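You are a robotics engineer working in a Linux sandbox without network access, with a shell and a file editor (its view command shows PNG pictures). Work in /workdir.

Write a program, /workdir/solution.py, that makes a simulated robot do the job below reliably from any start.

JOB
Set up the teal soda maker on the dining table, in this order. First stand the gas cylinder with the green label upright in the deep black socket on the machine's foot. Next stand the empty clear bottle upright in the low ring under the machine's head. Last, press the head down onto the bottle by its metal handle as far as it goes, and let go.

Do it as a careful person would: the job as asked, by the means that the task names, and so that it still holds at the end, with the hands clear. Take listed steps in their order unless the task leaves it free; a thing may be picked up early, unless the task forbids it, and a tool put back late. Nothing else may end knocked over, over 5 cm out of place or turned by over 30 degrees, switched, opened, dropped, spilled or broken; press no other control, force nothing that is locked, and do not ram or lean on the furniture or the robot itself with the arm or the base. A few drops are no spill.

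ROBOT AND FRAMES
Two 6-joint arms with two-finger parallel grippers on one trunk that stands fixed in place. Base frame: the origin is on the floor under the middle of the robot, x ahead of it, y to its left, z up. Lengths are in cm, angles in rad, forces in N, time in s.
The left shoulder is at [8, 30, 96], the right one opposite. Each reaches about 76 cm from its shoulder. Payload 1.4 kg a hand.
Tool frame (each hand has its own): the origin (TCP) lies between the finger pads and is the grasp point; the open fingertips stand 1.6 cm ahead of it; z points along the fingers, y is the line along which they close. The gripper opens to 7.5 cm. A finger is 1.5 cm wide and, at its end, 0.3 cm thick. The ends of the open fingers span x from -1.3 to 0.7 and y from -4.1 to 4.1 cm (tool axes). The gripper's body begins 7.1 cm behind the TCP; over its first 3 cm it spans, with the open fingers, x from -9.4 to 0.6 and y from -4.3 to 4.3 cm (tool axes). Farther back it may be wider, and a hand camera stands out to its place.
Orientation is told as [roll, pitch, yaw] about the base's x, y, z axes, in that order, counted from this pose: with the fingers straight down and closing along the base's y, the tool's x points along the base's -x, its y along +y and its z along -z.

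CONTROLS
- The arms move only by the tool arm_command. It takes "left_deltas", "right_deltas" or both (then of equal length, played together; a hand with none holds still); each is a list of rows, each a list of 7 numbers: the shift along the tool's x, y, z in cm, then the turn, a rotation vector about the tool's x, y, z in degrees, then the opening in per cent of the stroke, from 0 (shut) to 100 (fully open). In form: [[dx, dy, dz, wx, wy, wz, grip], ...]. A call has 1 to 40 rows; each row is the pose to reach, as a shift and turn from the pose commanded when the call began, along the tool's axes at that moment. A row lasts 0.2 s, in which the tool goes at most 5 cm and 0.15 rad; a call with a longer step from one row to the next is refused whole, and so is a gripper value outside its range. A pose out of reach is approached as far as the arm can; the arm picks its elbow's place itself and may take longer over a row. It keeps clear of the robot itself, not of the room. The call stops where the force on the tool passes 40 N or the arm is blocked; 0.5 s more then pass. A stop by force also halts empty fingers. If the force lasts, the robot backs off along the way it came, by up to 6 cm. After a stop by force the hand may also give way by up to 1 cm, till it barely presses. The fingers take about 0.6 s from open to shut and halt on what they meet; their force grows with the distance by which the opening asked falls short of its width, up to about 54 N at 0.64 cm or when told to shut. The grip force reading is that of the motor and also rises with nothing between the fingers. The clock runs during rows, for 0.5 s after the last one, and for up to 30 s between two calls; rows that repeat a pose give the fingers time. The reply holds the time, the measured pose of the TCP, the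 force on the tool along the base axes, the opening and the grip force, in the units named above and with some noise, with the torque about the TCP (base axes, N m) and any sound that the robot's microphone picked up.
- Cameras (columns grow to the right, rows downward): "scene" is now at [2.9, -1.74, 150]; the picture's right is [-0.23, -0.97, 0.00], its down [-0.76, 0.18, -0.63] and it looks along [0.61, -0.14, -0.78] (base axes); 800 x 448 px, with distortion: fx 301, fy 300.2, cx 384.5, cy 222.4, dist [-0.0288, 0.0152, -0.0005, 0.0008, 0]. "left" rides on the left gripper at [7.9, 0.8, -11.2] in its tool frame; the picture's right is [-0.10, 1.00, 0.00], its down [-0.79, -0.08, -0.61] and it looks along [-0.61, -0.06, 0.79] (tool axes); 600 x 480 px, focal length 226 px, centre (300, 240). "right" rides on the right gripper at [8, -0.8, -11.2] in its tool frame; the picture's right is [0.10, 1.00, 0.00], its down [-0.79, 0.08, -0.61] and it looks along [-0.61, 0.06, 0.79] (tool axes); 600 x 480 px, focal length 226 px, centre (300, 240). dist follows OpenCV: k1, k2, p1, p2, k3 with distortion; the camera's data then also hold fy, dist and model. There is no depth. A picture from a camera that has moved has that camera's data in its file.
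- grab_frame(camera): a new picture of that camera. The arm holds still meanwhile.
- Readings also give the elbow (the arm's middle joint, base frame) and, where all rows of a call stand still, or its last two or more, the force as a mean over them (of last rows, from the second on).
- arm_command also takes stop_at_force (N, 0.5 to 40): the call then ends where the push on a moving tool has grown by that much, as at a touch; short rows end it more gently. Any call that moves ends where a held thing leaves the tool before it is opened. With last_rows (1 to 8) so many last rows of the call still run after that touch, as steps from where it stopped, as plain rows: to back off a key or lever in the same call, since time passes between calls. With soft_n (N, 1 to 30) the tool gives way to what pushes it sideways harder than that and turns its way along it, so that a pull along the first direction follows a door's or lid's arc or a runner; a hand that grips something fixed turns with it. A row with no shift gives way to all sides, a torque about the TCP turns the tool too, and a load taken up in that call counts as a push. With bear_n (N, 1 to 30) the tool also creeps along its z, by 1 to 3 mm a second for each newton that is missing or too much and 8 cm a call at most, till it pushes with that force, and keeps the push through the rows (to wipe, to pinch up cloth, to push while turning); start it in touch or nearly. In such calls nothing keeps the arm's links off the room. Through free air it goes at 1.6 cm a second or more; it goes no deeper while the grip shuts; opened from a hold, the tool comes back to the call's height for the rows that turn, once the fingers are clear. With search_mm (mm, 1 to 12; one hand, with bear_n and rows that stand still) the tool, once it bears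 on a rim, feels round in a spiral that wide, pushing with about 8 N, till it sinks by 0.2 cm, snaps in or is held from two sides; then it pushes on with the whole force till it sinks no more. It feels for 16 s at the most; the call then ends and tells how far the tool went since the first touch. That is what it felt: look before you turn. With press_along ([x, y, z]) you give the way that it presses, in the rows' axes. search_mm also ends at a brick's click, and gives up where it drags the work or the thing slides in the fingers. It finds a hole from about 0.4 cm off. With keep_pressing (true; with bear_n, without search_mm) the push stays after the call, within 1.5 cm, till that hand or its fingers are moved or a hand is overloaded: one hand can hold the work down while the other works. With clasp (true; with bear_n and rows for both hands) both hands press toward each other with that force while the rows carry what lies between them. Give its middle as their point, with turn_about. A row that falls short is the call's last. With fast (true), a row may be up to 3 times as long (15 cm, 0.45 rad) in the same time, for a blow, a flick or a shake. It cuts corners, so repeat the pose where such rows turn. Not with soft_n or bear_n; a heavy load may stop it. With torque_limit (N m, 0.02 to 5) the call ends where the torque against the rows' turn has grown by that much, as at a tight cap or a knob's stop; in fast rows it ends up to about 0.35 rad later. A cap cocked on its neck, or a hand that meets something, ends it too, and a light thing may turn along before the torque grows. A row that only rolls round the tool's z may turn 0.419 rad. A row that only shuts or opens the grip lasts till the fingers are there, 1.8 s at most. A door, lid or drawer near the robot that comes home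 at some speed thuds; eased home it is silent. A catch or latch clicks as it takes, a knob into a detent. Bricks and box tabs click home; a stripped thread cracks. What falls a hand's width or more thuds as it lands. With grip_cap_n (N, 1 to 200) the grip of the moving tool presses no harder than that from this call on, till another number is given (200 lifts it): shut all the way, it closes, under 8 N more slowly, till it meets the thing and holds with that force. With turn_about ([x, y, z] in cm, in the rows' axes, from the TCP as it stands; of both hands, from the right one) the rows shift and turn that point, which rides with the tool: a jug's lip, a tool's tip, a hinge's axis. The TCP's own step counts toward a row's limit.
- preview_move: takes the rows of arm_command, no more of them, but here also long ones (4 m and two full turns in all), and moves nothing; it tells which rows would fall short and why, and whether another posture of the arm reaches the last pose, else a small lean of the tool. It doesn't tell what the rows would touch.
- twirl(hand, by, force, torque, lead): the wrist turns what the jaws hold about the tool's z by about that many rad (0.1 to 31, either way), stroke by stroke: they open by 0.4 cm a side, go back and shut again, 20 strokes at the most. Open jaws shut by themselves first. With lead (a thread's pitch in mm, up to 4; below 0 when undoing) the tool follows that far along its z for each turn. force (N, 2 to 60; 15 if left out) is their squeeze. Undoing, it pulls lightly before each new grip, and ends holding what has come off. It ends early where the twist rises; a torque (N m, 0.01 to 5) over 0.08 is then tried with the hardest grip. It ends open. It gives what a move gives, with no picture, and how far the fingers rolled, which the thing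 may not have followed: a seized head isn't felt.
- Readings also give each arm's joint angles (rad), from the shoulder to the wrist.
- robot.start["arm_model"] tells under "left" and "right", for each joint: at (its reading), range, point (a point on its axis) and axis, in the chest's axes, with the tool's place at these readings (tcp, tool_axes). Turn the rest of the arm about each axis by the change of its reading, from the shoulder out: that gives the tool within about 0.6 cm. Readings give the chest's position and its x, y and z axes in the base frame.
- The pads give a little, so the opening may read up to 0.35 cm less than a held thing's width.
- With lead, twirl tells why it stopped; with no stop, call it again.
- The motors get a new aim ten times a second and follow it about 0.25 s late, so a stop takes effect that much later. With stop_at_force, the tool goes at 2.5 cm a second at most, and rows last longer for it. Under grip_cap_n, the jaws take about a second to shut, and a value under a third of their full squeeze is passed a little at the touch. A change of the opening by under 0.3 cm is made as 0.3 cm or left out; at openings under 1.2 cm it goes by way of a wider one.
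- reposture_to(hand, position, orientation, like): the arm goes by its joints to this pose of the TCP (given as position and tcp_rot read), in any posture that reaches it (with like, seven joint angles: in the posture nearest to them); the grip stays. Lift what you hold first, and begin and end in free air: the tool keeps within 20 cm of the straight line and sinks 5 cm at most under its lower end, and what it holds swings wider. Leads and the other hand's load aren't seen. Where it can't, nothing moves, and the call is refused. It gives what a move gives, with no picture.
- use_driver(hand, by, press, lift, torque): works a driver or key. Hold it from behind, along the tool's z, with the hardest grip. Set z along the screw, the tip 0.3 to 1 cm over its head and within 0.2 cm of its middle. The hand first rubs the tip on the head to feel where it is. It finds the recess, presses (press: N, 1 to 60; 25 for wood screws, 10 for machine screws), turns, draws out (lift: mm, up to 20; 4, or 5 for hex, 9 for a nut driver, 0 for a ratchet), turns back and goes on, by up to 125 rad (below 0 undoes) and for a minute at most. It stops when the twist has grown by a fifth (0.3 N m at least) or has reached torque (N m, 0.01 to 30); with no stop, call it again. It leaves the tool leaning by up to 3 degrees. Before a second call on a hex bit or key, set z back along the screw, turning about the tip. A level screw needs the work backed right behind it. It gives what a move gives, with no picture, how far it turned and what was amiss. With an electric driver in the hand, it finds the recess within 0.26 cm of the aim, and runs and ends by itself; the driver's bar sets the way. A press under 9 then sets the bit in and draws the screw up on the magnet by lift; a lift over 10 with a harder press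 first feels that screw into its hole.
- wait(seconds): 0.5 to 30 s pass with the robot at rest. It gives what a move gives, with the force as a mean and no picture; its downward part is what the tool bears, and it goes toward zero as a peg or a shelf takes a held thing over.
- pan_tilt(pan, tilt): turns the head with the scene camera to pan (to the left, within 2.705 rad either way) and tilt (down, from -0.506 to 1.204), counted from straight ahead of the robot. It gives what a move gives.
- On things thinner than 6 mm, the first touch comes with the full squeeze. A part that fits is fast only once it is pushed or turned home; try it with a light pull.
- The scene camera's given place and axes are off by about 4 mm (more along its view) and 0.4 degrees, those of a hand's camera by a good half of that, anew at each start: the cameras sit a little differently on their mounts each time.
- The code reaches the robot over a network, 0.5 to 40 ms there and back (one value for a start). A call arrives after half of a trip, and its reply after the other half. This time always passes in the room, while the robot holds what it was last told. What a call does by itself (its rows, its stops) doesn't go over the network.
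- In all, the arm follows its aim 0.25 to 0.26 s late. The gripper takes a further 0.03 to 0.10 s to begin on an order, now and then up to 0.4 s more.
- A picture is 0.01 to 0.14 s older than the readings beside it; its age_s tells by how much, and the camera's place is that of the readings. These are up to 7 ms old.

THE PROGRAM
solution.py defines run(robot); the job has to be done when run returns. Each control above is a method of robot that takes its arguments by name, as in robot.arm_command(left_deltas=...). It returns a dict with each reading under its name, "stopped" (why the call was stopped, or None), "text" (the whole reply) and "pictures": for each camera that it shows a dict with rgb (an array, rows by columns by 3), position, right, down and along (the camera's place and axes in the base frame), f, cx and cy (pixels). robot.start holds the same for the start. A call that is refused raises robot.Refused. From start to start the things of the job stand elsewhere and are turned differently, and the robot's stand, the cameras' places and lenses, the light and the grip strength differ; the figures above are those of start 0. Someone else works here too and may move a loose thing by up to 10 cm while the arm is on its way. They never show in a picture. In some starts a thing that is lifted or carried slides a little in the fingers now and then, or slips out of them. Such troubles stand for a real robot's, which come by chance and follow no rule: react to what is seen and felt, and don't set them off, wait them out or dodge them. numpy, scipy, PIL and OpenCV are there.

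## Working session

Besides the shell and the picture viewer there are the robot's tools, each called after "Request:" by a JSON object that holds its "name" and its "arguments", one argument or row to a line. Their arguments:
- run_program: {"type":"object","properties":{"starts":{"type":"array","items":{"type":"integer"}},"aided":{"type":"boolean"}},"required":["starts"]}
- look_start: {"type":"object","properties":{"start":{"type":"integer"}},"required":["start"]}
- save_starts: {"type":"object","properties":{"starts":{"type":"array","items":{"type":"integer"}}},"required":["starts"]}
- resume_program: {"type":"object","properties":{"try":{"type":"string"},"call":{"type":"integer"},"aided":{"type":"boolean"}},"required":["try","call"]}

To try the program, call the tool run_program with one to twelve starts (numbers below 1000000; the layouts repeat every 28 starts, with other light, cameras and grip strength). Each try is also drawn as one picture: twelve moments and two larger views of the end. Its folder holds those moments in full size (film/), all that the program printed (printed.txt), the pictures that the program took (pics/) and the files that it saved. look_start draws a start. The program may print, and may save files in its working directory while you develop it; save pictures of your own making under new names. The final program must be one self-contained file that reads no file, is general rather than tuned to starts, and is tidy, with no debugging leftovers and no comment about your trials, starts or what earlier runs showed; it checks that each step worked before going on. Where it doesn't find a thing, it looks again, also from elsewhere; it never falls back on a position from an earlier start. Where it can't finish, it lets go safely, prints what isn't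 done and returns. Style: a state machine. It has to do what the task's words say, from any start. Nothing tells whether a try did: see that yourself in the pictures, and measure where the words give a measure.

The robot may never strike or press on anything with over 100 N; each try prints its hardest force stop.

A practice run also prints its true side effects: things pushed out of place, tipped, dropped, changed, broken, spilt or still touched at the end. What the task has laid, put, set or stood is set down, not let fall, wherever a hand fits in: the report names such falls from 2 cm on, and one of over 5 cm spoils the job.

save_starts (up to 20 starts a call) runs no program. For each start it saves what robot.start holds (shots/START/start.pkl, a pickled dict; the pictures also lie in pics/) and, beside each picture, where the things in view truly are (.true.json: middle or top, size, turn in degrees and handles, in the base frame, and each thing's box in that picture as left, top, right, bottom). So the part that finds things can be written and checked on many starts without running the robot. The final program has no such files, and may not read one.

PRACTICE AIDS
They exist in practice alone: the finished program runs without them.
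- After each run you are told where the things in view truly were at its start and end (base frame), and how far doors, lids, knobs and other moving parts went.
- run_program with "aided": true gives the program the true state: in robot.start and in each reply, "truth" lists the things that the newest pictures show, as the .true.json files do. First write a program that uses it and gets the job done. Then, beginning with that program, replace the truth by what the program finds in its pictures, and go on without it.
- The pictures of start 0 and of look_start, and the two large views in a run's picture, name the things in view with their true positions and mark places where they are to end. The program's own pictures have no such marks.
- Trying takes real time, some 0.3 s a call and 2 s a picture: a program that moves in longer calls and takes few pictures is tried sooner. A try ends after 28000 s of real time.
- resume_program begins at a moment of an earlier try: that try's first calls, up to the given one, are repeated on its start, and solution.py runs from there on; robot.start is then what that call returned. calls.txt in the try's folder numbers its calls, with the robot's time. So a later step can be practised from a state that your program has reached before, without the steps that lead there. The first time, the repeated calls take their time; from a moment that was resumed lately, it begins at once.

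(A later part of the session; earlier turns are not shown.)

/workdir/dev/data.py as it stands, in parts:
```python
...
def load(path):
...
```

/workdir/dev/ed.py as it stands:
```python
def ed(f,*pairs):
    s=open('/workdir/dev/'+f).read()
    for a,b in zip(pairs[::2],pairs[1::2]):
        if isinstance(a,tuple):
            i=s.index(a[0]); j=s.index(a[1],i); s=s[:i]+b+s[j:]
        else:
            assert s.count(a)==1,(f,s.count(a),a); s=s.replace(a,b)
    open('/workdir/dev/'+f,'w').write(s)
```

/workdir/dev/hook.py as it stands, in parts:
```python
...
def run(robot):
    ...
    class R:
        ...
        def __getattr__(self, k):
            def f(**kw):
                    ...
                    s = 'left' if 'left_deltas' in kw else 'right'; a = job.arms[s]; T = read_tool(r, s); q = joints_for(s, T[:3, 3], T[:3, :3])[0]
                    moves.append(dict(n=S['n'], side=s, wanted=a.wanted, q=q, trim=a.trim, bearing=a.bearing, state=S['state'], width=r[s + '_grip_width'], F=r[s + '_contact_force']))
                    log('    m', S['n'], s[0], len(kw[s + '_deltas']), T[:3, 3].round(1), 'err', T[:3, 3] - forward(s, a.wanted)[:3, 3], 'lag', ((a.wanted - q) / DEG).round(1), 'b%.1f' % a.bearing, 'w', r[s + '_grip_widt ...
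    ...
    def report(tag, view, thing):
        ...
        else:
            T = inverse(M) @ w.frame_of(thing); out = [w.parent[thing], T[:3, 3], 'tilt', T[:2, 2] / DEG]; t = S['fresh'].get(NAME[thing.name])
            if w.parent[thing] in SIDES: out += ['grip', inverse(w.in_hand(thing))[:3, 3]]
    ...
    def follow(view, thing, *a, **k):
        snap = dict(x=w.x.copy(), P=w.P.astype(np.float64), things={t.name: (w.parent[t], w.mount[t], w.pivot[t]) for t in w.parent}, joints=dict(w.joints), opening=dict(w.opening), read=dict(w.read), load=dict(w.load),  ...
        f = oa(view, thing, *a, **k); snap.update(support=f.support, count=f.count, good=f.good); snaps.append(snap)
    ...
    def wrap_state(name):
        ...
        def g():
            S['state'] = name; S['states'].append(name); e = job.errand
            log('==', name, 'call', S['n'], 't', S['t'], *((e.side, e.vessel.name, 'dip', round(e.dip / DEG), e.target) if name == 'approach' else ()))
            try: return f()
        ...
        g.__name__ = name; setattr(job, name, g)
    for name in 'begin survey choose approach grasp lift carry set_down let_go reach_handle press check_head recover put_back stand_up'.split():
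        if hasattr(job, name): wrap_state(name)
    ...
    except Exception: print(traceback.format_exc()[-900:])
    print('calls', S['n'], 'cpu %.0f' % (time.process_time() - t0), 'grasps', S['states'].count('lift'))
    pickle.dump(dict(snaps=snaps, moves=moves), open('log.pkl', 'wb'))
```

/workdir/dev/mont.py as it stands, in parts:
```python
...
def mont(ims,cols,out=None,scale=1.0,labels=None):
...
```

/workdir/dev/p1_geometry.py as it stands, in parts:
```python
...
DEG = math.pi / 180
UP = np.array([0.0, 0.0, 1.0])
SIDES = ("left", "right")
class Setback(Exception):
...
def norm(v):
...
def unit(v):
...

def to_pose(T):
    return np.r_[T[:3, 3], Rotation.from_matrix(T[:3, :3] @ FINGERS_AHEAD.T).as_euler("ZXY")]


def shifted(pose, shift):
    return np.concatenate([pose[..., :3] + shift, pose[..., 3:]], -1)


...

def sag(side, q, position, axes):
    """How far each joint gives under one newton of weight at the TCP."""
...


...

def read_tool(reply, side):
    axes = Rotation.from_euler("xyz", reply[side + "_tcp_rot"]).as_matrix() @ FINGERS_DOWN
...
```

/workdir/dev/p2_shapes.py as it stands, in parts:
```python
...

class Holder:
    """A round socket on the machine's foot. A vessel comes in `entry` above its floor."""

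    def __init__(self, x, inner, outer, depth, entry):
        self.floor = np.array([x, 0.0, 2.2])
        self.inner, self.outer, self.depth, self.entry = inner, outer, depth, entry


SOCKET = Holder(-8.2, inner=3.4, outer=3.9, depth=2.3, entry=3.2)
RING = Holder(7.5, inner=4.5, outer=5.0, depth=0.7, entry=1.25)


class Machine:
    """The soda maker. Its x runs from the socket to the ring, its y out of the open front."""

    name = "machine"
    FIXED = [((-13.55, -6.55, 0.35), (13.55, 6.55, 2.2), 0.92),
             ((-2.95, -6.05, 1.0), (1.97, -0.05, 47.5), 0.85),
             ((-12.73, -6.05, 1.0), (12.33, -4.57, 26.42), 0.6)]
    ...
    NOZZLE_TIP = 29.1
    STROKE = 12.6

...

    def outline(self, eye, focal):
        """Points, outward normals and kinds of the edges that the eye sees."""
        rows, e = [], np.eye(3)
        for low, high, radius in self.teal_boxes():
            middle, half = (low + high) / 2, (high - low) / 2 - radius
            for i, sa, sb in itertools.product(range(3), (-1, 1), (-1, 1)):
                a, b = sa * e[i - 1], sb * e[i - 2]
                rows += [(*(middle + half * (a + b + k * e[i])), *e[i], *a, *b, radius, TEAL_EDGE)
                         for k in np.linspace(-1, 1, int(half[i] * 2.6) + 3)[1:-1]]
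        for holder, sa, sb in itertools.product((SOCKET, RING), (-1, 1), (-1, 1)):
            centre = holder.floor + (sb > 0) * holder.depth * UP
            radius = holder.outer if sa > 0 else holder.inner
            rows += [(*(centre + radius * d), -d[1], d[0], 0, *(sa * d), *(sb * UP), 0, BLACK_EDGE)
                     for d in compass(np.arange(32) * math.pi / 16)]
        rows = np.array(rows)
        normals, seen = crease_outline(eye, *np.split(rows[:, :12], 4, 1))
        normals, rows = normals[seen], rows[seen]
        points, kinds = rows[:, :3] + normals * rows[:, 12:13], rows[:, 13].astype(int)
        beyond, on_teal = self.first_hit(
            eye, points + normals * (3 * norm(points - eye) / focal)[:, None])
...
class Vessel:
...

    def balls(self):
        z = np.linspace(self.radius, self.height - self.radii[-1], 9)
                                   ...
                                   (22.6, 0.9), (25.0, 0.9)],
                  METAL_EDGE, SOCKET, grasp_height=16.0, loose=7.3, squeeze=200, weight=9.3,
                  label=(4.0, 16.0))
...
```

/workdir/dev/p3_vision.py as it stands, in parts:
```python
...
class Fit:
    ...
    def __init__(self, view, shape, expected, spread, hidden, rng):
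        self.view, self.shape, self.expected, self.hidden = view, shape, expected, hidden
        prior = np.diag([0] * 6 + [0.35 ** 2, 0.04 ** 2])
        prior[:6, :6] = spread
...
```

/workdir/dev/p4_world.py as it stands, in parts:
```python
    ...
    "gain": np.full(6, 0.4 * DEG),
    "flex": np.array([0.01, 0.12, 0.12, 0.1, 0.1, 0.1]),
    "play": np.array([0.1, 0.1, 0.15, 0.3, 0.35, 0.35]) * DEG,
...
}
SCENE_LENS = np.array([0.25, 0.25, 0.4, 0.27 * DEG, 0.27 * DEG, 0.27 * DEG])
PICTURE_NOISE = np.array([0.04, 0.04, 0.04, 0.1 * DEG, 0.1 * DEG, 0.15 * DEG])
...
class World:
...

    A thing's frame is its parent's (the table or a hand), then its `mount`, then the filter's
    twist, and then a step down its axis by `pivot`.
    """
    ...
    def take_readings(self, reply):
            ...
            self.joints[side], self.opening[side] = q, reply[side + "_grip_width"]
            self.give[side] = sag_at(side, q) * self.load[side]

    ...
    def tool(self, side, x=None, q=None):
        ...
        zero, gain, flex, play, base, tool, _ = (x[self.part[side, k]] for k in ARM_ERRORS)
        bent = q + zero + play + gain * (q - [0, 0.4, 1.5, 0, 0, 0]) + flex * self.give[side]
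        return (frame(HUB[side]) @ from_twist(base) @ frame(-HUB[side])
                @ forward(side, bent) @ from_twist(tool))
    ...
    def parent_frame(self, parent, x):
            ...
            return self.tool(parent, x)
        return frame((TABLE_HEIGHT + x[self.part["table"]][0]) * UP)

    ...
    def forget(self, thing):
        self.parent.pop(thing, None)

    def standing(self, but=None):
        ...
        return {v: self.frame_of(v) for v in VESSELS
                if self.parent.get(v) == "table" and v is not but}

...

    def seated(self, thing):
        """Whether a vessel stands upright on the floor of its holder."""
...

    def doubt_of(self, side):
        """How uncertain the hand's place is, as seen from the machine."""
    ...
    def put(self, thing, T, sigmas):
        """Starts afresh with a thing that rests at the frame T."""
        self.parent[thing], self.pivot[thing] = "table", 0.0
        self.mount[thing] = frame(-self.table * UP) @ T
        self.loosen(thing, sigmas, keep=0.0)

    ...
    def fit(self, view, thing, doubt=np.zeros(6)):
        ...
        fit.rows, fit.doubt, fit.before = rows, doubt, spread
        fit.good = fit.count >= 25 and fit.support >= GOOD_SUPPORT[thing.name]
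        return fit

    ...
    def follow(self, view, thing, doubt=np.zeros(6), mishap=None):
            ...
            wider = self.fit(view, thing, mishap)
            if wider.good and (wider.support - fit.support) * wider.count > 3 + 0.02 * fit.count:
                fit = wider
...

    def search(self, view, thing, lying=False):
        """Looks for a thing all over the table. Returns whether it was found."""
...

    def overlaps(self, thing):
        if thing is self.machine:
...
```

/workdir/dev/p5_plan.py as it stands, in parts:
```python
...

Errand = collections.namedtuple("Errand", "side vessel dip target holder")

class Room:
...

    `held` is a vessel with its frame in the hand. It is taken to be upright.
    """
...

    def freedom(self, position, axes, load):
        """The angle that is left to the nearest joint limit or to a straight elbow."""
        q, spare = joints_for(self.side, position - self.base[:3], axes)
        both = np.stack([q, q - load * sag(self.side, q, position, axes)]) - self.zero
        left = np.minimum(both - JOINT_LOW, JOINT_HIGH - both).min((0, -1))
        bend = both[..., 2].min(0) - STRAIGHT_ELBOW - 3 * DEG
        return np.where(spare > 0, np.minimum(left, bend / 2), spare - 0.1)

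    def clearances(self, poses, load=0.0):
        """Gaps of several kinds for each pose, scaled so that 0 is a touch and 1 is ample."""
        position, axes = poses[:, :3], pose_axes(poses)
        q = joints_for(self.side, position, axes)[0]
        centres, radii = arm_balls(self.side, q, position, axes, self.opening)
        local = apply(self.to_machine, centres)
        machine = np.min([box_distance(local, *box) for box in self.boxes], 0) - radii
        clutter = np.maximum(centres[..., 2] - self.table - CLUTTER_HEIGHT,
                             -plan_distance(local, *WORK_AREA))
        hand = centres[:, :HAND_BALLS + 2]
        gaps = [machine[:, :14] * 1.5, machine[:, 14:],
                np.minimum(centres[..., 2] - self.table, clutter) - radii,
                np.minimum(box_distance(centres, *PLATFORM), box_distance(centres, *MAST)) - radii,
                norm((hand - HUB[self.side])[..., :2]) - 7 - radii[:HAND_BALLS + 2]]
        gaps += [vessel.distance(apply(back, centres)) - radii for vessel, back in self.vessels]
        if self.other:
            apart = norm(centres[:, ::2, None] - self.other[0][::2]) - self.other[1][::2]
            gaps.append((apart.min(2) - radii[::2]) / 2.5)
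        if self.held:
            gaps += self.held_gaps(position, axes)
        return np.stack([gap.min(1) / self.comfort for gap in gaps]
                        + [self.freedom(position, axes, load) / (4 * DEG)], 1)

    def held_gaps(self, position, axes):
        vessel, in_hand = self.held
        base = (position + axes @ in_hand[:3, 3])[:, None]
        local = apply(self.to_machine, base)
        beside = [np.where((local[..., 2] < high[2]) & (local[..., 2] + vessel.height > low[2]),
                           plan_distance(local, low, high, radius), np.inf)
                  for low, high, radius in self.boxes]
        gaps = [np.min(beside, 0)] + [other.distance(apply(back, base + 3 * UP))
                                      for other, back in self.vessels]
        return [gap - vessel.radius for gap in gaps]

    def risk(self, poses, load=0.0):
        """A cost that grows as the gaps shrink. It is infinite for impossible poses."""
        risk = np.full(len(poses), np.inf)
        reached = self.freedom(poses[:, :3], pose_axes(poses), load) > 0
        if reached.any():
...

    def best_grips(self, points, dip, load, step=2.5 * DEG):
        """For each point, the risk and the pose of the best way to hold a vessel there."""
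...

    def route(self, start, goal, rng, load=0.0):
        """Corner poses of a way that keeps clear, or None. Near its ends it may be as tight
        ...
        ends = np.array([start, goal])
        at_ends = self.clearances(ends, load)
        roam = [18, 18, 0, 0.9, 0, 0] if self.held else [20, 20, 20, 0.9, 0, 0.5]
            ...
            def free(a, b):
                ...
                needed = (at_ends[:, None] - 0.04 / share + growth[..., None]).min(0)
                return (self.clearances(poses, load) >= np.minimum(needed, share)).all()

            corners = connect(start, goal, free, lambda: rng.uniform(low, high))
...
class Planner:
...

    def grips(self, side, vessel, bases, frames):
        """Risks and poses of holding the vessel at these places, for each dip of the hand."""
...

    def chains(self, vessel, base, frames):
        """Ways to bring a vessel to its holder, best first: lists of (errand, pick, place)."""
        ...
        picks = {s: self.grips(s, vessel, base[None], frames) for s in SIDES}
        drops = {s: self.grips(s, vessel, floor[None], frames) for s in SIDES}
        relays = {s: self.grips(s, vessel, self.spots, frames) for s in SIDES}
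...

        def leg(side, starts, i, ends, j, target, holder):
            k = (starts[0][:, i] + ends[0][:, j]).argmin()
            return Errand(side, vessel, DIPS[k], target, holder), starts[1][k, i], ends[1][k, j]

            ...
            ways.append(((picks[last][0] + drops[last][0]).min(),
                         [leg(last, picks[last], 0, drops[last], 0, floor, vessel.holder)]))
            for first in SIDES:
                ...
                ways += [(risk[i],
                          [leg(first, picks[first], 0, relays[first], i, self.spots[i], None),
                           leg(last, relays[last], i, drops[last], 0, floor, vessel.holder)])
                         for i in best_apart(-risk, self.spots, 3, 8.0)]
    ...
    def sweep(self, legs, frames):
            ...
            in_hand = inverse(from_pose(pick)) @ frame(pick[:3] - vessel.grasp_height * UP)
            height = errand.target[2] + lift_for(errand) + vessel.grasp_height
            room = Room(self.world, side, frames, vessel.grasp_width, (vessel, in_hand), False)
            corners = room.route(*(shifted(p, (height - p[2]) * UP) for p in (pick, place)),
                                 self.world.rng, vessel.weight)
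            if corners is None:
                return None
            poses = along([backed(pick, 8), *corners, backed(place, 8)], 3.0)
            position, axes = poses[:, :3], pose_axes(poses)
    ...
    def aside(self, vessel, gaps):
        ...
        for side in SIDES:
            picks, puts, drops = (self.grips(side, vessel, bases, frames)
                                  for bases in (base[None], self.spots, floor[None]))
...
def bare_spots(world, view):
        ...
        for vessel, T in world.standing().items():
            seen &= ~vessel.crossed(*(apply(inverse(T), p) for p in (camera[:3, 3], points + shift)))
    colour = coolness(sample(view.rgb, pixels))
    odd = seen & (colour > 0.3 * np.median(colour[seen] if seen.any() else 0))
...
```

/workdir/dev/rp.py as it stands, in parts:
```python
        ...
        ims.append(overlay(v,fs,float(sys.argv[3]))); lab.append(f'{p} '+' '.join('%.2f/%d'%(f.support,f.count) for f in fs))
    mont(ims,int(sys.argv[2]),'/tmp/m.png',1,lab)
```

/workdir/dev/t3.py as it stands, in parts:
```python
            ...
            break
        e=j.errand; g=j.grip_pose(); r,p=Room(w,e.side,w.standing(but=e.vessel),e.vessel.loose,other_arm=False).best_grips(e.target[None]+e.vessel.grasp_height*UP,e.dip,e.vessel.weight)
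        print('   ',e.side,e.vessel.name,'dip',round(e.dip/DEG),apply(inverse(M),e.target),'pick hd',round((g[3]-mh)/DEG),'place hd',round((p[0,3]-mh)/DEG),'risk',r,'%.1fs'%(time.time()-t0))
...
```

```bash
cd /workdir/dev; mkdir -p old; cp p?_*.py hook.py old/; cat > e1.py <<'EOF'
from ed import ed
ed('p1_geometry.py',
 ('def to_pose(T):','def shifted'),
'''def pose_angles(axes):
    return Rotation.from_matrix(axes @ FINGERS_AHEAD.T).as_euler("ZXY")


def to_pose(T):
    return np.r_[T[:3, 3], pose_angles(T[:3, :3])]


''',
 ('def sag(side','def read_tool'),
'''def jacobian(side, q, position, axes):
    """For each joint, the TCP's shift and the tool's turn that one radian of it makes."""
    points = arm_points(side, q)
    across = compass(q[..., 0] + math.pi / 2)
    swing = np.cross(unit(points[..., 3, :] - points[..., 2, :]), across)
    hinges = np.stack([0 * across + UP, across, across, across, swing, axes[..., 2]], -2)
    levers = position[..., None, :] - points[..., [0, 0, 1, 2, 3, 3], :]
    return np.concatenate([np.cross(hinges, levers), hinges], -1)


def jacobian_at(side, q):
    T = forward(side, q)
    return jacobian(side, q, T[:3, 3], T[:3, :3])


def sag(motions):
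    """How far each joint gives under one newton of weight at the TCP, from the Jacobian."""
    return -motions[..., 2] / JOINT_STIFFNESS


''')
ed('p2_shapes.py',
 ('class Holder:','class Machine'),
'''class Holder:
    """A round socket on the machine's foot.

    A vessel comes in `entry` above its floor. It leans outward by the last of the `leans`, so
    that its top passes the nozzle, and is let go at the least of them that leaves the hand room.
    """

    def __init__(self, x, inner, outer, depth, entry, leans):
        self.floor = np.array([x, 0.0, 2.2])
        self.inner, self.outer, self.depth = inner, outer, depth
        self.entry, self.leans = entry, np.array(leans) * DEG


SOCKET = Holder(-8.2, inner=3.4, outer=3.9, depth=2.3, entry=3.2, leans=[0])
RING = Holder(7.5, inner=4.5, outer=5.0, depth=0.75, entry=2.3, leans=[0, 3, 5, 7])


''',
 ('    FIXED = [','    STROKE ='),
'''    FOOT = ((-13.52, -6.5, 0.45), (13.5, 6.58, 2.2), 0.8)
    FIXED = [FOOT, ((-2.9, -6.05, 1.0), (1.98, -0.05, 47.5), 0.82),
             ((-12.74, -6.06, 1.0), (12.37, -4.54, 26.38), 0.7)]
    HEAD = [((-11.42, 0.25, 40.9), (11.0, 3.27, 44.68), 0.6),
            ((-10.85, -2.9, 40.9), (10.0, 1.2, 44.68), 0.5)]
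    FITTINGS = [((-5.3, 3.0, 42.1), (4.3, 7.7, 43.5), 1.0),
                ((7.2, -0.3, 28.7), (7.8, 0.3, 41.0), 0.3),
                ((-10.0, -2.0, 40.0), (9.5, 2.5, 45.5), 2.0)]
    HANDLE_TOP = np.array([-0.5, 7.0, 43.5])
    NOZZLE_TIP, NOZZLE_RADIUS = np.array([7.5, 0.0, 28.95]), 0.28
''',
'''    def outline(self, eye, focal):
        """Points, outward normals and kinds of the edges that the eye sees."""
        rows, e = [], np.eye(3)
''',
'''    def outline(self, eye, focal):
        """Points, outward normals and kinds of the edges that the eye sees."""
        parts = self.body_outline(eye, focal), self.nozzle_outline(eye, focal)
        return [np.concatenate(arrays) for arrays in zip(*parts)]

    def nozzle_outline(self, eye, focal):
        tip = self.NOZZLE_TIP - self.slide * UP
        across = unit(np.cross(tip - eye, UP))
        heights = np.arange(0.5, 9, 0.8)
        normals = np.repeat([across, -across, unit(np.cross(tip - eye, across))],
                            [len(heights), len(heights), 4], 0)
        points = tip + np.r_[heights, heights, [0.1] * 4][:, None] * UP
        points += self.NOZZLE_RADIUS * normals
        seen = ~self.hides(eye, points) & (focal * self.NOZZLE_RADIUS > 2.2 * norm(points - eye))
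        return points[seen], normals[seen], np.full(seen.sum(), CLEAR_EDGE)

    def body_outline(self, eye, focal):
        rows, e = [], np.eye(3)
''',
'''    name = "machine"
''','''    name, edge = "machine", TEAL_EDGE
''',
'loose=7.3','loose=7.5')
ed('p3_vision.py',
"prior = np.diag([0] * 6 + [0.35 ** 2, 0.04 ** 2])",
"prior = np.diag(np.square([0] * 6 + [1.0 if shape.edge == CLEAR_EDGE else 0.35, 0.04]))")
ed('p4_world.py',
'''    "flex": np.array([0.01, 0.12, 0.12, 0.1, 0.1, 0.1]),''','''    "flex": np.array([0.01, 0.07, 0.07, 0.07, 0.07, 0.07]),''',
'''SCENE_LENS =''','''USUAL_FLEX = 0.05
OWN_WEIGHT = np.array([0, 16, 10, 2, 2, 0])
SCENE_LENS =''',
'''SHOVE =''','''GOOD_SUPPORT_IN_MACHINE = {"gas cylinder": 0.22, "bottle": 0.26}
NUDGE = np.array([0.25, 0.25, 0.05, 0.1 * DEG, 0.1 * DEG, 0])
SHOVE =''',
"(the table or a hand), then its `mount`, then the filter's\n    twist, and","(the table, the machine or a hand), then its `mount`, then\n    the filter's twist, and",
"sag_at(side, q) * self.load[side]","sag(jacobian_at(side, q)) * (OWN_WEIGHT + self.load[side])",
"""        bent = q + zero + play + gain * (q - [0, 0.4, 1.5, 0, 0, 0]) + flex * self.give[side]
""","""        bent = (q + zero + play + gain * (q - [0, 0.4, 1.5, 0, 0, 0])
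                + (USUAL_FLEX + flex) * self.give[side])
""",
"""        return frame((TABLE_HEIGHT +""","""        if parent is self.machine:
            return self.frame_of(parent, x)
        return frame((TABLE_HEIGHT +""",
"""        self.parent.pop(thing, None)
""","""        self.parent = {k: parent for k, parent in self.parent.items() if thing not in (k, parent)}
""",
"""if self.parent.get(v) == "table" and v is not but}""","""if self.knows(v) and self.parent[v] not in SIDES and v is not but}""",
('    def seated(','    def doubt_of'),
'''    def ground_under(self, point):
        """The place on the table or on the machine's foot that lies under a point."""
        local = apply(inverse(self.frame_of(self.machine)), point)
        local[2] = RING.floor[2] * (plan_distance(local, *self.machine.FOOT) < 0)
        return apply(self.frame_of(self.machine), local)

    def off_seat(self, vessel):
        """The vessel's frame as seen from the floor of its holder."""
        seat = self.frame_of(self.machine) @ frame(vessel.holder.floor)
        return inverse(seat) @ self.frame_of(vessel)

    def seated(self, thing):
        """Whether a vessel stands free and upright on the floor of its holder."""
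        if self.parent.get(thing) is not self.machine:
            return False
        T = self.off_seat(thing)
        return bool(norm(T[:2, 3]) < thing.holder.inner - thing.radius + 0.4
                    and abs(T[2, 3]) < 0.3 + 0.3 * thing.holder.depth
                    and norm(T[:2, 2]) < 2.5 * DEG)

''',
('        self.parent[thing], self.pivot[thing] = "table", 0.0','        self.loosen(thing, sigmas, keep'),
'''        on_foot = thing in VESSELS and self.ground_under(T[:3, 3])[2] > self.table + 1
        self.parent[thing], self.pivot[thing] = self.machine if on_foot else "table", 0.0
        self.mount[thing] = inverse(self.parent_frame(self.parent[thing], self.x)) @ T
''',
"""        fit.good = fit.count >= 25 and fit.support >= GOOD_SUPPORT[thing.name]
""","""        needed = GOOD_SUPPORT_IN_MACHINE if self.parent[thing] is self.machine else GOOD_SUPPORT
        fit.good = fit.count >= 25 and fit.support >= needed[thing.name]
""",
"> 3 + 0.02 * fit.count","> 4 + 0.02 * fit.count",
('    def search(','    def overlaps'),
'''    def guesses(self, view, thing):
        """Frames at which a thing may be in a picture, each with its doubt."""
        camera = self.camera(view)
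        if thing is self.machine:
            return [(T, 1.3 * SHOVE) for T in machine_guesses(view, camera, thing, self.table)]
        machine = self.frame_of(self.machine)
        mask = view.without([apply(inverse(camera) @ machine, list(itertools.product(*zip(a, b))))
                             for a, b, _ in self.machine.teal_boxes()], 1)
        return ([(T, 1.3 * SHOVE) for T in vessel_guesses(view, camera, thing, self.table, False, mask)]
                + [(machine @ frame(thing.holder.floor), NUDGE)])

    def search(self, view, thing):
        """Looks for a thing all over the picture. Returns whether it was found."""
        self.forget(thing)
        found = []
        for T, sigmas in self.guesses(view, thing):
            self.put(thing, T, sigmas)
            fit = self.fit(view, thing)
            if fit.good and fit.count >= 45 and not self.overlaps(thing):
                found.append(((fit.support - 0.25) * fit.count, T, sigmas, fit))
        self.forget(thing)
        if found:
            _, T, sigmas, fit = max(found, key=lambda entry: entry[0])
            self.put(thing, T, sigmas)
            self.accept(fit)
        return bool(found)

    def find_slide(self, view):
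        """Sets the head as far down as fits the picture best."""
        def match(slide):
            self.machine.slide = slide
            fit = self.fit(view, self.machine)
            return (fit.support - 0.3) * fit.count

        self.machine.slide = max(np.linspace(0, self.machine.STROKE + 0.3, 10), key=match)

''')
ed('p5_plan.py',
'"side vessel dip target holder")','"side vessel dip spot")\nErrand.__doc__ = "A hand takes a vessel to a spot of the table or, with no spot, to its holder."',
" It is taken to be upright.","",
('    def freedom(','    def clearances'),
'''    def freedom(self, position, axes, load):
        """What is left to the joints' limits and to a straight elbow, scaled like the gaps."""
        q, spare = joints_for(self.side, position - self.base[:3], axes)
        both = np.stack([q, q - load * sag(jacobian(self.side, q, position, axes))]) - self.zero
        angle = np.minimum(both - JOINT_LOW, JOINT_HIGH - both).min((0, -1))
        bend = both[..., 2].min(0) - STRAIGHT_ELBOW
        reach = np.where(spare > 0, bend / (30 * DEG), spare - 0.3)
        return np.stack([angle / (4 * DEG), reach * np.abs(reach)], -1)

    def leaned(self, poses, pivots, leans):
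        """The poses, turned about points so that what they hold leans out of the machine."""
        turns = Rotation.from_rotvec(np.multiply.outer(-leans, self.to_machine[0, :3]))
        return np.concatenate([pivots + turns.apply(poses[..., :3] - pivots),
                               pose_angles(turns.as_matrix() @ pose_axes(poses))], -1)

    def carried(self, poses):
        """Sets poses that hold the vessel upright as it travels: low over the table, and
        near its holder as it has to come in there."""
        if not self.held:
            return poses
        vessel, in_hand = self.held
        base = poses[:, :3] + pose_axes(poses) @ in_hand[:3, 3]
        local = apply(self.to_machine, base) - vessel.holder.floor
        near = ramp(norm(local[:, :2]), 16.5, 12.5)
        height = near * vessel.holder.entry + (1 - near) * (CARRY_HEIGHT - vessel.holder.floor[2])
        return shifted(self.leaned(poses, base, near * vessel.holder.leans[-1]),
                       (height - local[:, 2])[:, None] * UP)

''',
('            gaps += self.held_gaps(position, axes)','    def risk'),
'''            gaps += self.held_gaps(position, axes)
        return np.c_[np.stack([gap.min(1) for gap in gaps], 1) / self.comfort,
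                     self.freedom(position, axes, load)]

    def held_gaps(self, position, axes):
        """The gaps of the held vessel, as a stack of discs. Gaps in height count threefold."""
        vessel, in_hand = self.held
        discs = position[:, None] + (apply(in_hand, vessel.heights[:, None] * UP)
                                     @ np.swapaxes(axes, -1, -2))
        local = apply(self.to_machine, discs)
        gaps = [corner_distance(plan_distance(local, low, high, radius) - vessel.radii,
                                3 * np.maximum(low[2] - local[..., 2], local[..., 2] - high[2]))
                for low, high, radius in self.boxes]
        return [np.min(gaps, 0)] + [other.distance(apply(back, discs)) - vessel.radii
                                    for other, back in self.vessels]

''',
"pose_axes(poses), load) > 0","pose_axes(poses), load).min(1) > 0",
('    def best_grips(','    def route'),
'''    def best_grips(self, vessel, bases, dip, lean=0.0):
        """For each place of a vessel, the risk of the best way to hold it there at this lean,
        and the pose that holds it upright."""
        swings = np.arange(-100, 101, 2.5 if len(bases) == 1 else 20) * DEG
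        swing, short = (a.ravel() for a in np.meshgrid(swings, [0.0, 0.7]))
        reach, pivots = bases - HUB[self.side], bases.repeat(len(swing), 0)
        poses = np.zeros((len(bases), len(swing), 6))
        poses[..., :3], poses[..., 5] = bases[:, None] + vessel.grasp_height * UP, dip
        poses[..., 3] = np.arctan2(reach[:, 1], reach[:, 0])[:, None] + swing
        poses = backed(poses, short[:, None])
        risk = self.grip_risk(self.leaned(poses.reshape(-1, 6), pivots, lean), vessel.weight)
        risk = risk.reshape(len(bases), -1) + 2 * short + swing ** 2 + LEAN_COST * lean
        best = np.arange(len(bases)), risk.argmin(1)
        return risk[best], poses[best]

    def grip_risk(self, poses, load):
        """The risk of poses, together with that of drawing the hand back from them."""
        risk = self.risk(poses, load)
        for distance in (3.5, 7.0):
            able = np.isfinite(risk)
            if able.any():
                risk[able] += 0.5 * self.risk(backed(poses[able], distance))
        return risk

''',
"at_ends = self.clearances(ends, load)","at_ends = self.clearances(self.carried(ends), load)",
"""                return (self.clearances(poses, load) >= np.minimum(needed, share)).all()
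""","""                gaps = self.clearances(self.carried(poses), load)
                return (gaps >= np.minimum(needed, share)).all()
""",
"DIPS = ","LEAN_COST = 2.5 / DEG\nDIPS = ",
('    def grips(','    def chains'),
'''    def grips(self, side, vessel, bases, frames, leans=(0.0,)):
        """Risks and poses of holding the vessel at these places, for each dip of the hand."""
        def best(dip):
            return min((Room(self.world, side, frames, vessel.opening_at(lean), other_arm=False)
                        .best_grips(vessel, bases, dip, lean) for lean in leans),
                       key=lambda grips: grips[0].min())

        risks, poses = zip(*map(best, DIPS))
        return np.array(risks) + 6 * (DIPS[:, None] - 12 * DEG) ** 2, np.array(poses)

''',
"self.grips(s, vessel, floor[None], frames)","self.grips(s, vessel, floor[None], frames, vessel.holder.leans)",
"ends, j, target, holder):","ends, j, spot=None):",
"DIPS[k], target, holder)","DIPS[k], spot)",
"picks[last], 0, drops[last], 0, floor, vessel.holder)","picks[last], 0, drops[last], 0)",
"i, self.spots[i], None),\n","i, self.spots[i]),\n",
"relays[last], i, drops[last], 0, floor, vessel.holder)","relays[last], i, drops[last], 0)",
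('            height = errand.target[2]','            if corners is None'),
'''            room = Room(self.world, side, frames, vessel.grasp_width, (vessel, in_hand), False)
            corners = room.route(pick, place, self.world.rng, vessel.weight)
''',
"poses = along([backed(pick, 8), *corners, backed(place, 8)], 3.0)","poses = room.carried(along([backed(pick, 8), *corners, backed(place, 8)], 3.0))",
"self.spots[i], None),\n","self.spots[i]),\n",
('            picks, puts, drops = (self','            there ='),
'''            picks, puts = (self.grips(side, vessel, b, frames) for b in (base[None], self.spots))
            drops = self.grips(side, vessel, floor[None], frames, vessel.holder.leans)
''',
"""            seen &= ~vessel.crossed(*(apply(inverse(T), p) for p in (camera[:3, 3], points + shift)))
""","""            back = inverse(T)
            seen &= ~vessel.crossed(apply(back, camera[:3, 3]), apply(back, points + shift))
""")
ed('p2_shapes.py','''    def balls(self):''','''    def opening_at(self, lean):
        """How far the fingers open to let it go. It is let go leaning only where room is short."""
        return self.grasp_width + 1.0 if lean else self.loose

    def balls(self):''')
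EOF
python3 e1.py
cat > p6_arm.py <<'EOF'
# -------------------------------------------------------------------- motion

JOINT_FRICTION = np.array([0.12, 0.35, 0.3, 0.25, 0.2, 0.15]) * DEG


class Arm:
    """Moves one soft arm to true poses.

    The command lies beyond the wanted joint angles by what the joints give under the weight
    that the hand bears, by their friction in the way that they last moved, and by a trim that
    is learnt from the readings.
    """

    def __init__(self, robot, world, side):
        self.robot, self.world, self.side = robot, world, side
        self.opening, self.squeeze = FULL_OPENING, 200
        self.anchor()

    def anchor(self):
        """Takes the arm's present place as the wanted and the commanded one."""
        self.wanted, self.command = self.world.joints[self.side], self.world.read[self.side]
        self.trim = self.sent_trim = self.way = np.zeros(6)
        self.bearing = self.world.load[self.side] = 0.0

    @property
    def pose(self):
        """The true pose that the hand is told to hold."""
        return to_pose(self.world.tool(self.side, q=self.wanted))

    def aim(self):
        q = (self.wanted - self.bearing * sag(jacobian_at(self.side, self.wanted))
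             + self.sent_trim + self.way * JOINT_FRICTION)
        q[2] = max(q[2], STRAIGHT_ELBOW + DEG)
        return forward(self.side, np.clip(q, JOINT_LOW, JOINT_HIGH))

    def lag(self):
        """How far the joints lag, less that part of it which hardly shows at the tool."""
        motions = jacobian_at(self.side, self.wanted) * [1, 1, 1, 15, 15, 15]
        weights = motions @ motions.T
        lag = self.wanted - self.world.joints[self.side]
        return np.clip(np.linalg.solve(weights + 9 * np.eye(6), weights @ lag), -3 * DEG, 3 * DEG)

    def play(self, poses, bearing=None, opening=None, learn=True):
        """Goes through poses, one per row, and eases over to a new bearing and opening.
        Unless the hand touches something, what it then lags is learnt for the next move."""
        def eased(old, new):
            return np.linspace(old, old if new is None else new, len(poses) + 1)[1:]

        rows, last = [], self.command
        reached = self.wanted - learn * self.lag()
        for pose, self.bearing, self.opening, self.sent_trim in zip(
                poses, eased(self.bearing, bearing), eased(self.opening, opening),
                eased(self.sent_trim, self.trim)):
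            self.wanted = self.world.readings_for(self.side, from_pose(pose))
            moves = np.abs(self.wanted - reached) > 0.2 * DEG
            self.way = np.clip(self.way + moves * np.sign(self.wanted - reached), -1, 1)
            reached = np.where(moves & (self.way != 0), self.wanted, reached)
            twist = to_twist(inverse(last) @ self.aim())
            parts = int(max(norm(twist[:3]) / 4.5, norm(twist[3:]) / 0.13)) + 1
            rows += [(last @ from_twist(twist * (k + 1) / parts), self.opening)
                     for k in range(parts)]
            last = rows[-1][0]
        self.world.load[self.side] = self.bearing
        for first in range(0, len(rows), 40):
            self.send(rows[first:first + 40])
        if learn:
            self.trim = np.clip(self.trim + 0.7 * self.lag(), -6 * DEG, 6 * DEG)

    def send(self, rows):
        back, deltas = inverse(self.command), []
        for T, width in rows:
            twist = to_twist(back @ T)
            deltas.append(np.r_[twist[:3], twist[3:] / DEG,
                                np.clip(100 * width / FULL_OPENING, 0, 100)].tolist())
        reply = self.robot.arm_command(**{self.side + "_deltas": deltas}, grip_cap_n=self.squeeze)
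        self.command = rows[-1][0]
        world = self.world
        world.take_readings(reply)
        vessel = world.held_by(self.side)
        if reply["stopped"]:
            self.anchor()
        if vessel and world.opening[self.side] < vessel.grasp_width - 1.0:
            world.put(vessel, frame(world.ground_under(world.stand_of(vessel))), 1.5 * SHOVE)
            raise Setback(f"the {vessel.name} left the {self.side} hand")
        if reply["stopped"]:
            if vessel:
                self.bear_again(vessel.weight, reply[self.side + "_joint angles"])
            raise Setback(f"the {self.side} arm was {reply['stopped']}")

    def bear_again(self, weight, posture):
        """Sets a known command after a stop, from which a loaded arm has sagged away."""
        self.bearing = self.world.load[self.side] = weight
        aim = self.aim()
        angles = Rotation.from_matrix(aim[:3, :3] @ FINGERS_DOWN).as_euler("xyz")
        self.world.take_readings(self.robot.reposture_to(
            hand=self.side, position=aim[:3, 3].tolist(), orientation=angles.tolist(),
            like=list(posture)))
        self.command = aim

    def travel(self, corners, speed=3.0):
        """Goes along corner poses without a halt, at `speed` cm per row."""
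        poses = along(corners, 0.2)
        shares = np.linspace(0, 1, int(len(poses) * 0.26 / speed) + 3)[1:]
        shares -= 0.1 * np.sin(2 * math.pi * shares)
        self.play(poses[np.round(shares * (len(poses) - 1)).astype(int)])

    def step(self, goal, speed=1.0, **changes):
        """Goes straight to a pose near by."""
        rows = max(int(pose_gap(self.pose, goal) / speed) + 1, 4)
        self.play(np.linspace(self.pose, goal, rows + 1)[1:], **changes)

    def miss(self, goal, point=(0, 0, 0)):
        """How far a point that rides with the hand is from where the goal pose puts it."""
        return norm(apply(self.world.tool(self.side), point) - apply(from_pose(goal), point))

    def settle(self, goal, within, point=(0, 0, 0)):
        """Steps to a pose until a point of the hand is there. Fails if it stays far off."""
        trim = self.trim
        for _ in range(6):
            self.step(goal)
            if self.miss(goal, point) < within:
                return
        if self.miss(goal, point) > within + 1.0:
            self.trim = trim
            self.stay(4)
            raise Setback(f"the {self.side} hand does not get to its place")

    def stay(self, rows, **changes):
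        self.play([self.pose] * rows, learn=False, **changes)


EOF
cat > p7_job.py <<'EOF'
# --------------------------------------------------------------------- the job

ON_RIM = np.array([0.6, 0.6, 0.6, 3 * DEG, 3 * DEG, 0])
MOST_PUSH = 34.0
MOST_SETBACKS = 14
MOST_STEPS = 200


def rest_pose(side):
    """A pose out of the other arm's way, from which the hand's camera sees the work."""
    out = 1 if side == "left" else -1
    return np.r_[HUB[side] + [29, 6 * out, 9], -40 * DEG * out, 0, 50 * DEG]


class Job:
    """The state machine. Each state is a method that returns the next state."""

    def __init__(self, robot):
        self.robot, self.world = robot, World()
        self.world.take_readings(robot.start)
        self.machine = self.world.machine
        self.arms = {side: Arm(robot, self.world, side) for side in SIDES}
        self.arm = self.arms["left"]
        self.errand = self.spots = self.taken_from = None
        self.heading = self.lean = 0.0
        self.setbacks = self.setbacks_in_hand = 0
        self.pressed_home = self.head_down = False

    def run(self):
        state = self.begin
        for step in itertools.count():
            if step > MOST_STEPS or self.setbacks > MOST_SETBACKS:
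                state = self.give_up
            try:
                state = state()
            except (Setback, self.robot.Refused, np.linalg.LinAlgError) as trouble:
                print(f"{state.__name__}: {trouble}")
                self.setbacks += 1
                state = None if state == self.give_up else self.recover
            if state is None:
                break
        for vessel in VESSELS:
            if not self.world.seated(vessel):
                print(f"Not done: the {vessel.name} is not in its place.")
        print("Done." if self.head_down else "Not done: the head is not down.")

    # ---- states

    def begin(self):
        """Finds the things in the first pictures and learns how the arms lie to them."""
        world, pictures = self.world, self.robot.start["pictures"]
        self.find_all(world.view("scene", pictures["scene"]))
        for side in SIDES:
            if side in pictures:
                view = world.view(side, pictures[side])
                for thing in list(world.parent):
                    world.follow(view, thing)
        return self.survey

    def survey(self):
        """Finds all things, looking from several places if need be."""
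        for view in self.viewpoints():
            if self.find_all(view):
                return self.choose
        missing = [t.name for t in (self.machine, *VESSELS) if not self.world.knows(t)]
        self.setbacks += 2
        raise Setback("not found: " + ", ".join(missing))

    def choose(self):
        """Picks the first step of the job that is still to do."""
        if self.world.held_by(self.arm.side):
            return self.lift
        for vessel in VESSELS:
            if not self.world.seated(vessel):
                self.errand = Planner(self.world, self.spots).next_errand(vessel)
                self.arm = self.arms[self.errand.side]
                return self.approach
        return self.reach_handle

    def approach(self):
        """Brings the open hand before the vessel, and looks whether it still stands there."""
        arm = self.arm
        self.rest(self.arms[other_side(arm.side)])
        arm.stay(1, opening=self.errand.vessel.loose)
        self.go(arm, self.lookout(arm, self.grip_pose()))
        if not self.still_there(SHOVE * [1, 1, 0, 0, 0, 0]):
            self.world.loosen((arm.side, "zero"), 0.4 * ARM_ERRORS["zero"])
            return self.survey
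        self.go(arm, backed(self.grip_pose(), 8))
        return self.grasp

    def grasp(self):
        """Puts the fingers round the vessel, shuts them and checks what they hold."""
        arm, vessel, world = self.arm, self.errand.vessel, self.world
        for distance, within in ((4.5, 0.3), (0, 0.2), (0, 0.2)):
            if not self.still_there(NUDGE):
                return self.recover
            arm.settle(backed(self.grip_pose(arm.pose[3]), distance), within)
        arm.squeeze = vessel.squeeze
        arm.stay(4, opening=vessel.grasp_width)
        arm.stay(3, opening=0.0)
        if abs(world.opening[arm.side] - vessel.grasp_width) > 0.6:
            raise Setback(f"the fingers did not close on the {vessel.name}")
        self.setbacks_in_hand = 0
        if world.parent[vessel] == "table":
            self.taken_from = world.stand_of(vessel)
        world.attach(vessel, arm.side)
        arm.stay(8, bearing=0.9 * vessel.weight)
        return self.lift

    def lift(self):
        """Raises the vessel to the height at which it travels, and looks how it is held."""
        arm = self.arm
        goal, = self.carrying_room().carried(self.upright_pose()[None])
        arm.step(shifted(goal, (arm.pose[2] - goal[2]) / 2 * UP), 0.7,
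                 bearing=self.errand.vessel.weight)
        arm.settle(goal, 0.4)
        self.check_hold()
        return self.carry

    def carry(self):
        """Carries the vessel over its target, in stages with a look after each."""
        arm, vessel = self.arm, self.errand.vessel
        for _ in range(12):
            self.check_scene()
            self.choose_drop()
            goal, room = self.holding_pose(self.target, self.heading), self.carrying_room()
            corners = room.route(self.upright_pose(), goal, self.world.rng, arm.bearing)
            if corners is None:
                raise Setback(f"no way was found to carry the {vessel.name}")
            poses = np.r_[corners[:1], along(corners, 0.8)]
            to_go, poses = norm(poses[:, :2] - goal[:2]), room.carried(poses)
            last_stage = to_go[0] < 19
            end = len(poses) if last_stage else min(40, np.argmax(to_go < 17.5) + 1)
            size = 3 if last_stage and self.errand.spot is None else 10
            arm.settle(poses[0], 0.5)
            for piece in np.array_split(poses[1:end], (end - 2) // size + 1):
                arm.play(piece[::-1][::size // 10 + 1][::-1])
            self.check_hold()
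            if last_stage:
                return self.set_down
        raise Setback(f"the {vessel.name} did not get to its place")

    def set_down(self):
        """Lowers the vessel until it stands, and checks that it is all the way down."""
        arm, vessel, world = self.arm, self.errand.vessel, self.world
        into_holder = self.errand.spot is None
        for attempt in range(6):
            aside = 0.4 * (attempt > 1) * compass(2.4 * attempt)
            for _ in range(2 * into_holder):
                arm.settle(self.way_down(aside)[0], 0.15, world.in_hand(vessel)[:3, 3])
                self.check_scene()
                self.check_hold(other_side(arm.side))
            way, base = self.way_down(aside), world.in_hand(vessel)[:3, 3]
            arm.settle(way[0], 0.15 if into_holder else 0.5, base)
            trim = arm.trim
            for pose in along(way, 0.8)[:-1]:
                arm.step(pose)
                if arm.miss(pose, base) > 1.2:
                    break
            else:
                arm.step(way[-1], learn=False)
            arm.stay(8, bearing=-1.0)
            self.check_hold()
            arm.trim = trim
            if not into_holder or world.off_seat(vessel)[2, 3] < 1.2:
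                return self.let_go
            arm.stay(8, bearing=vessel.weight)
            arm.play(along([arm.pose, way[0]], 0.5))
            self.check_hold()
        raise Setback(f"the {vessel.name} does not go into its place")

    def let_go(self):
        """Opens the hand and draws it back."""
        arm, vessel, world = self.arm, self.errand.vessel, self.world
        arm.step(to_pose(world.tool(arm.side)), bearing=0.0, learn=False)
        world.put(vessel, frame(self.target), NUDGE)
        arm.opening = world.opening[arm.side] - 0.6
        arm.stay(5, opening=vessel.opening_at(self.lean))
        left = arm.pose
        for distance in (0, 2.5, 5, 8):
            arm.step(backed(left, distance))
        if self.errand.spot is None:
            return self.check_seat
        self.rest(arm)
        return self.survey

    def check_seat(self):
        """Looks from near by how the vessel stands in its holder."""
        arm, vessel = self.arm, self.errand.vessel
        self.go(arm, self.lookout(arm, backed(arm.pose, -8)))
        if not any([self.look(camera, {vessel: NUDGE}, ON_RIM)[vessel].good
                    for camera in (arm.side, "scene")]):
            self.world.forget(vessel)
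        return self.survey

    def reach_handle(self):
        """Brings shut fingers just over the handle."""
        _, side, pose = min((self.press_pose(side) for side in SIDES), key=lambda way: way[0])
        if pose is None:
            raise Setback("no hand reaches the handle")
        arm = self.arm = self.arms[side]
        self.rest(self.arms[other_side(side)])
        arm.squeeze = 200
        arm.stay(1, opening=0.0)
        before = self.handle_top
        self.go(arm, shifted(pose, 2.5 * UP))
        self.check_scene()
        self.look(side)
        if norm(self.handle_top - before) > 1.0:
            return self.choose
        arm.settle(shifted(pose, self.handle_top - before + 1.2 * UP), 0.25)
        return self.press

    def press(self):
        """Pushes the handle down with a growing force until it stays where it is."""
        arm, stroke = self.arm, self.machine.STROKE
        above, top = arm.pose, self.handle_top[2] + FINGER_UNDERSIDE
        force = moving_force = deepest = 0.0
        for _ in range(60):
            depth = top - self.world.tool(arm.side)[2, 3]
            if deepest + 0.4 < depth < stroke:
                deepest, moving_force = depth, force
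            else:
                force += 2.0
            if force > MOST_PUSH or (force > moving_force + 12 and depth > stroke - 0.6):
                break
            goal = np.r_[above[:2], top - min(depth + 1.5, stroke + 1), above[3:]]
            arm.step(goal, 0.25, bearing=-force, learn=False)
            self.machine.slide = float(np.clip(depth, 0, stroke))
        self.pressed_home = depth > stroke - 0.6
        arm.stay(8, bearing=0.0)
        arm.travel([arm.pose, np.r_[above[:2], top - depth + 3, above[3:]]], 1.0)
        return self.check_head

    def check_head(self):
        """Looks whether the head stayed down and both vessels still stand in their places."""
        arm, world = self.arm, self.world
        self.go(arm, self.lookout(arm, shifted(backed(arm.pose, 8), -12 * UP)))
        view = self.grab(arm.side)
        world.find_slide(view)
        world.follow(view, self.machine, NUDGE, SHOVE)
        for vessel in VESSELS:
            world.follow(view, vessel, 0.5 * NUDGE)
        if not self.pressed_home or self.machine.slide < self.machine.STROKE - 1.5:
            self.setbacks += 3
            raise Setback("the head is not all the way down")
        self.head_down = True
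        return None

    def recover(self):
        """Gets back to a known state. A grip that keeps giving trouble is given up."""
        arm, world = self.arm, self.world
        if world.held_by(arm.side):
            self.setbacks_in_hand += 1
            if self.setbacks_in_hand > 1 or self.setbacks > MOST_SETBACKS - 2:
                self.errand = self.errand._replace(spot=self.taken_from)
            self.check_hold()
            return self.survey
        fingers_shut = self.errand and not all(map(world.seated, VESSELS))
        arm.stay(4, bearing=0.0, opening=self.errand.vessel.loose if fingers_shut else None)
        self.find_all(self.grab("scene"))
        if world.knows(self.machine):
            self.rest(arm)
        return self.survey

    def give_up(self):
        """Sets down what a hand still holds and takes the hands away."""
        arm, world = self.arm, self.world
        vessel = world.held_by(arm.side)
        if vessel:
            base = world.frame_of(vessel)[:3, 3]
            arm.step(shifted(arm.pose, -CARRY_HEIGHT * UP), 0.3, learn=False)
            arm.stay(20, bearing=-1.0)
            self.errand = self.errand._replace(spot=base)
            self.let_go()
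        if world.knows(self.machine):
            self.rest(arm)
        return None

    # ---- looking

    def grab(self, camera):
        self.world.take_readings(self.robot.wait(seconds=0.5))
        return self.world.view(camera, self.robot.grab_frame(camera=camera)["pictures"][camera])

    def look(self, camera, doubts=None, mishap=None):
        """Takes a picture and fits the machine and the given vessels to it."""
        view = self.grab(camera)
        self.world.follow(view, self.machine, 0.1 * NUDGE)
        return {vessel: self.world.follow(view, vessel, doubt, mishap)
                for vessel, doubt in (doubts or {}).items()}

    def find_all(self, view):
        """Confirms the things in one picture and searches it for the missing ones."""
        world, overview = self.world, view.camera == "scene"
        for thing in (self.machine, *VESSELS):
            if world.parent.get(thing) in SIDES:
                world.follow(view, thing, 0.1 * SLIDE, SLIDE)
            elif world.seated(thing):
                continue
            elif world.knows(thing):
                fit = world.follow(view, thing, 0.3 * NUDGE, SHOVE if overview else None)
                if overview and not fit.good and fit.count >= 80:
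                    world.forget(thing)
            if not world.knows(thing) and not world.search(view, thing) and thing is self.machine:
                return False
        if self.spots is None:
            self.spots = bare_spots(world, view)
        return all(world.knows(vessel) for vessel in VESSELS)

    def check_scene(self):
        if not self.find_all(self.grab("scene")):
            raise Setback("something is no longer where it was")

    def viewpoints(self):
        """Pictures from more and more places."""
        world = self.world
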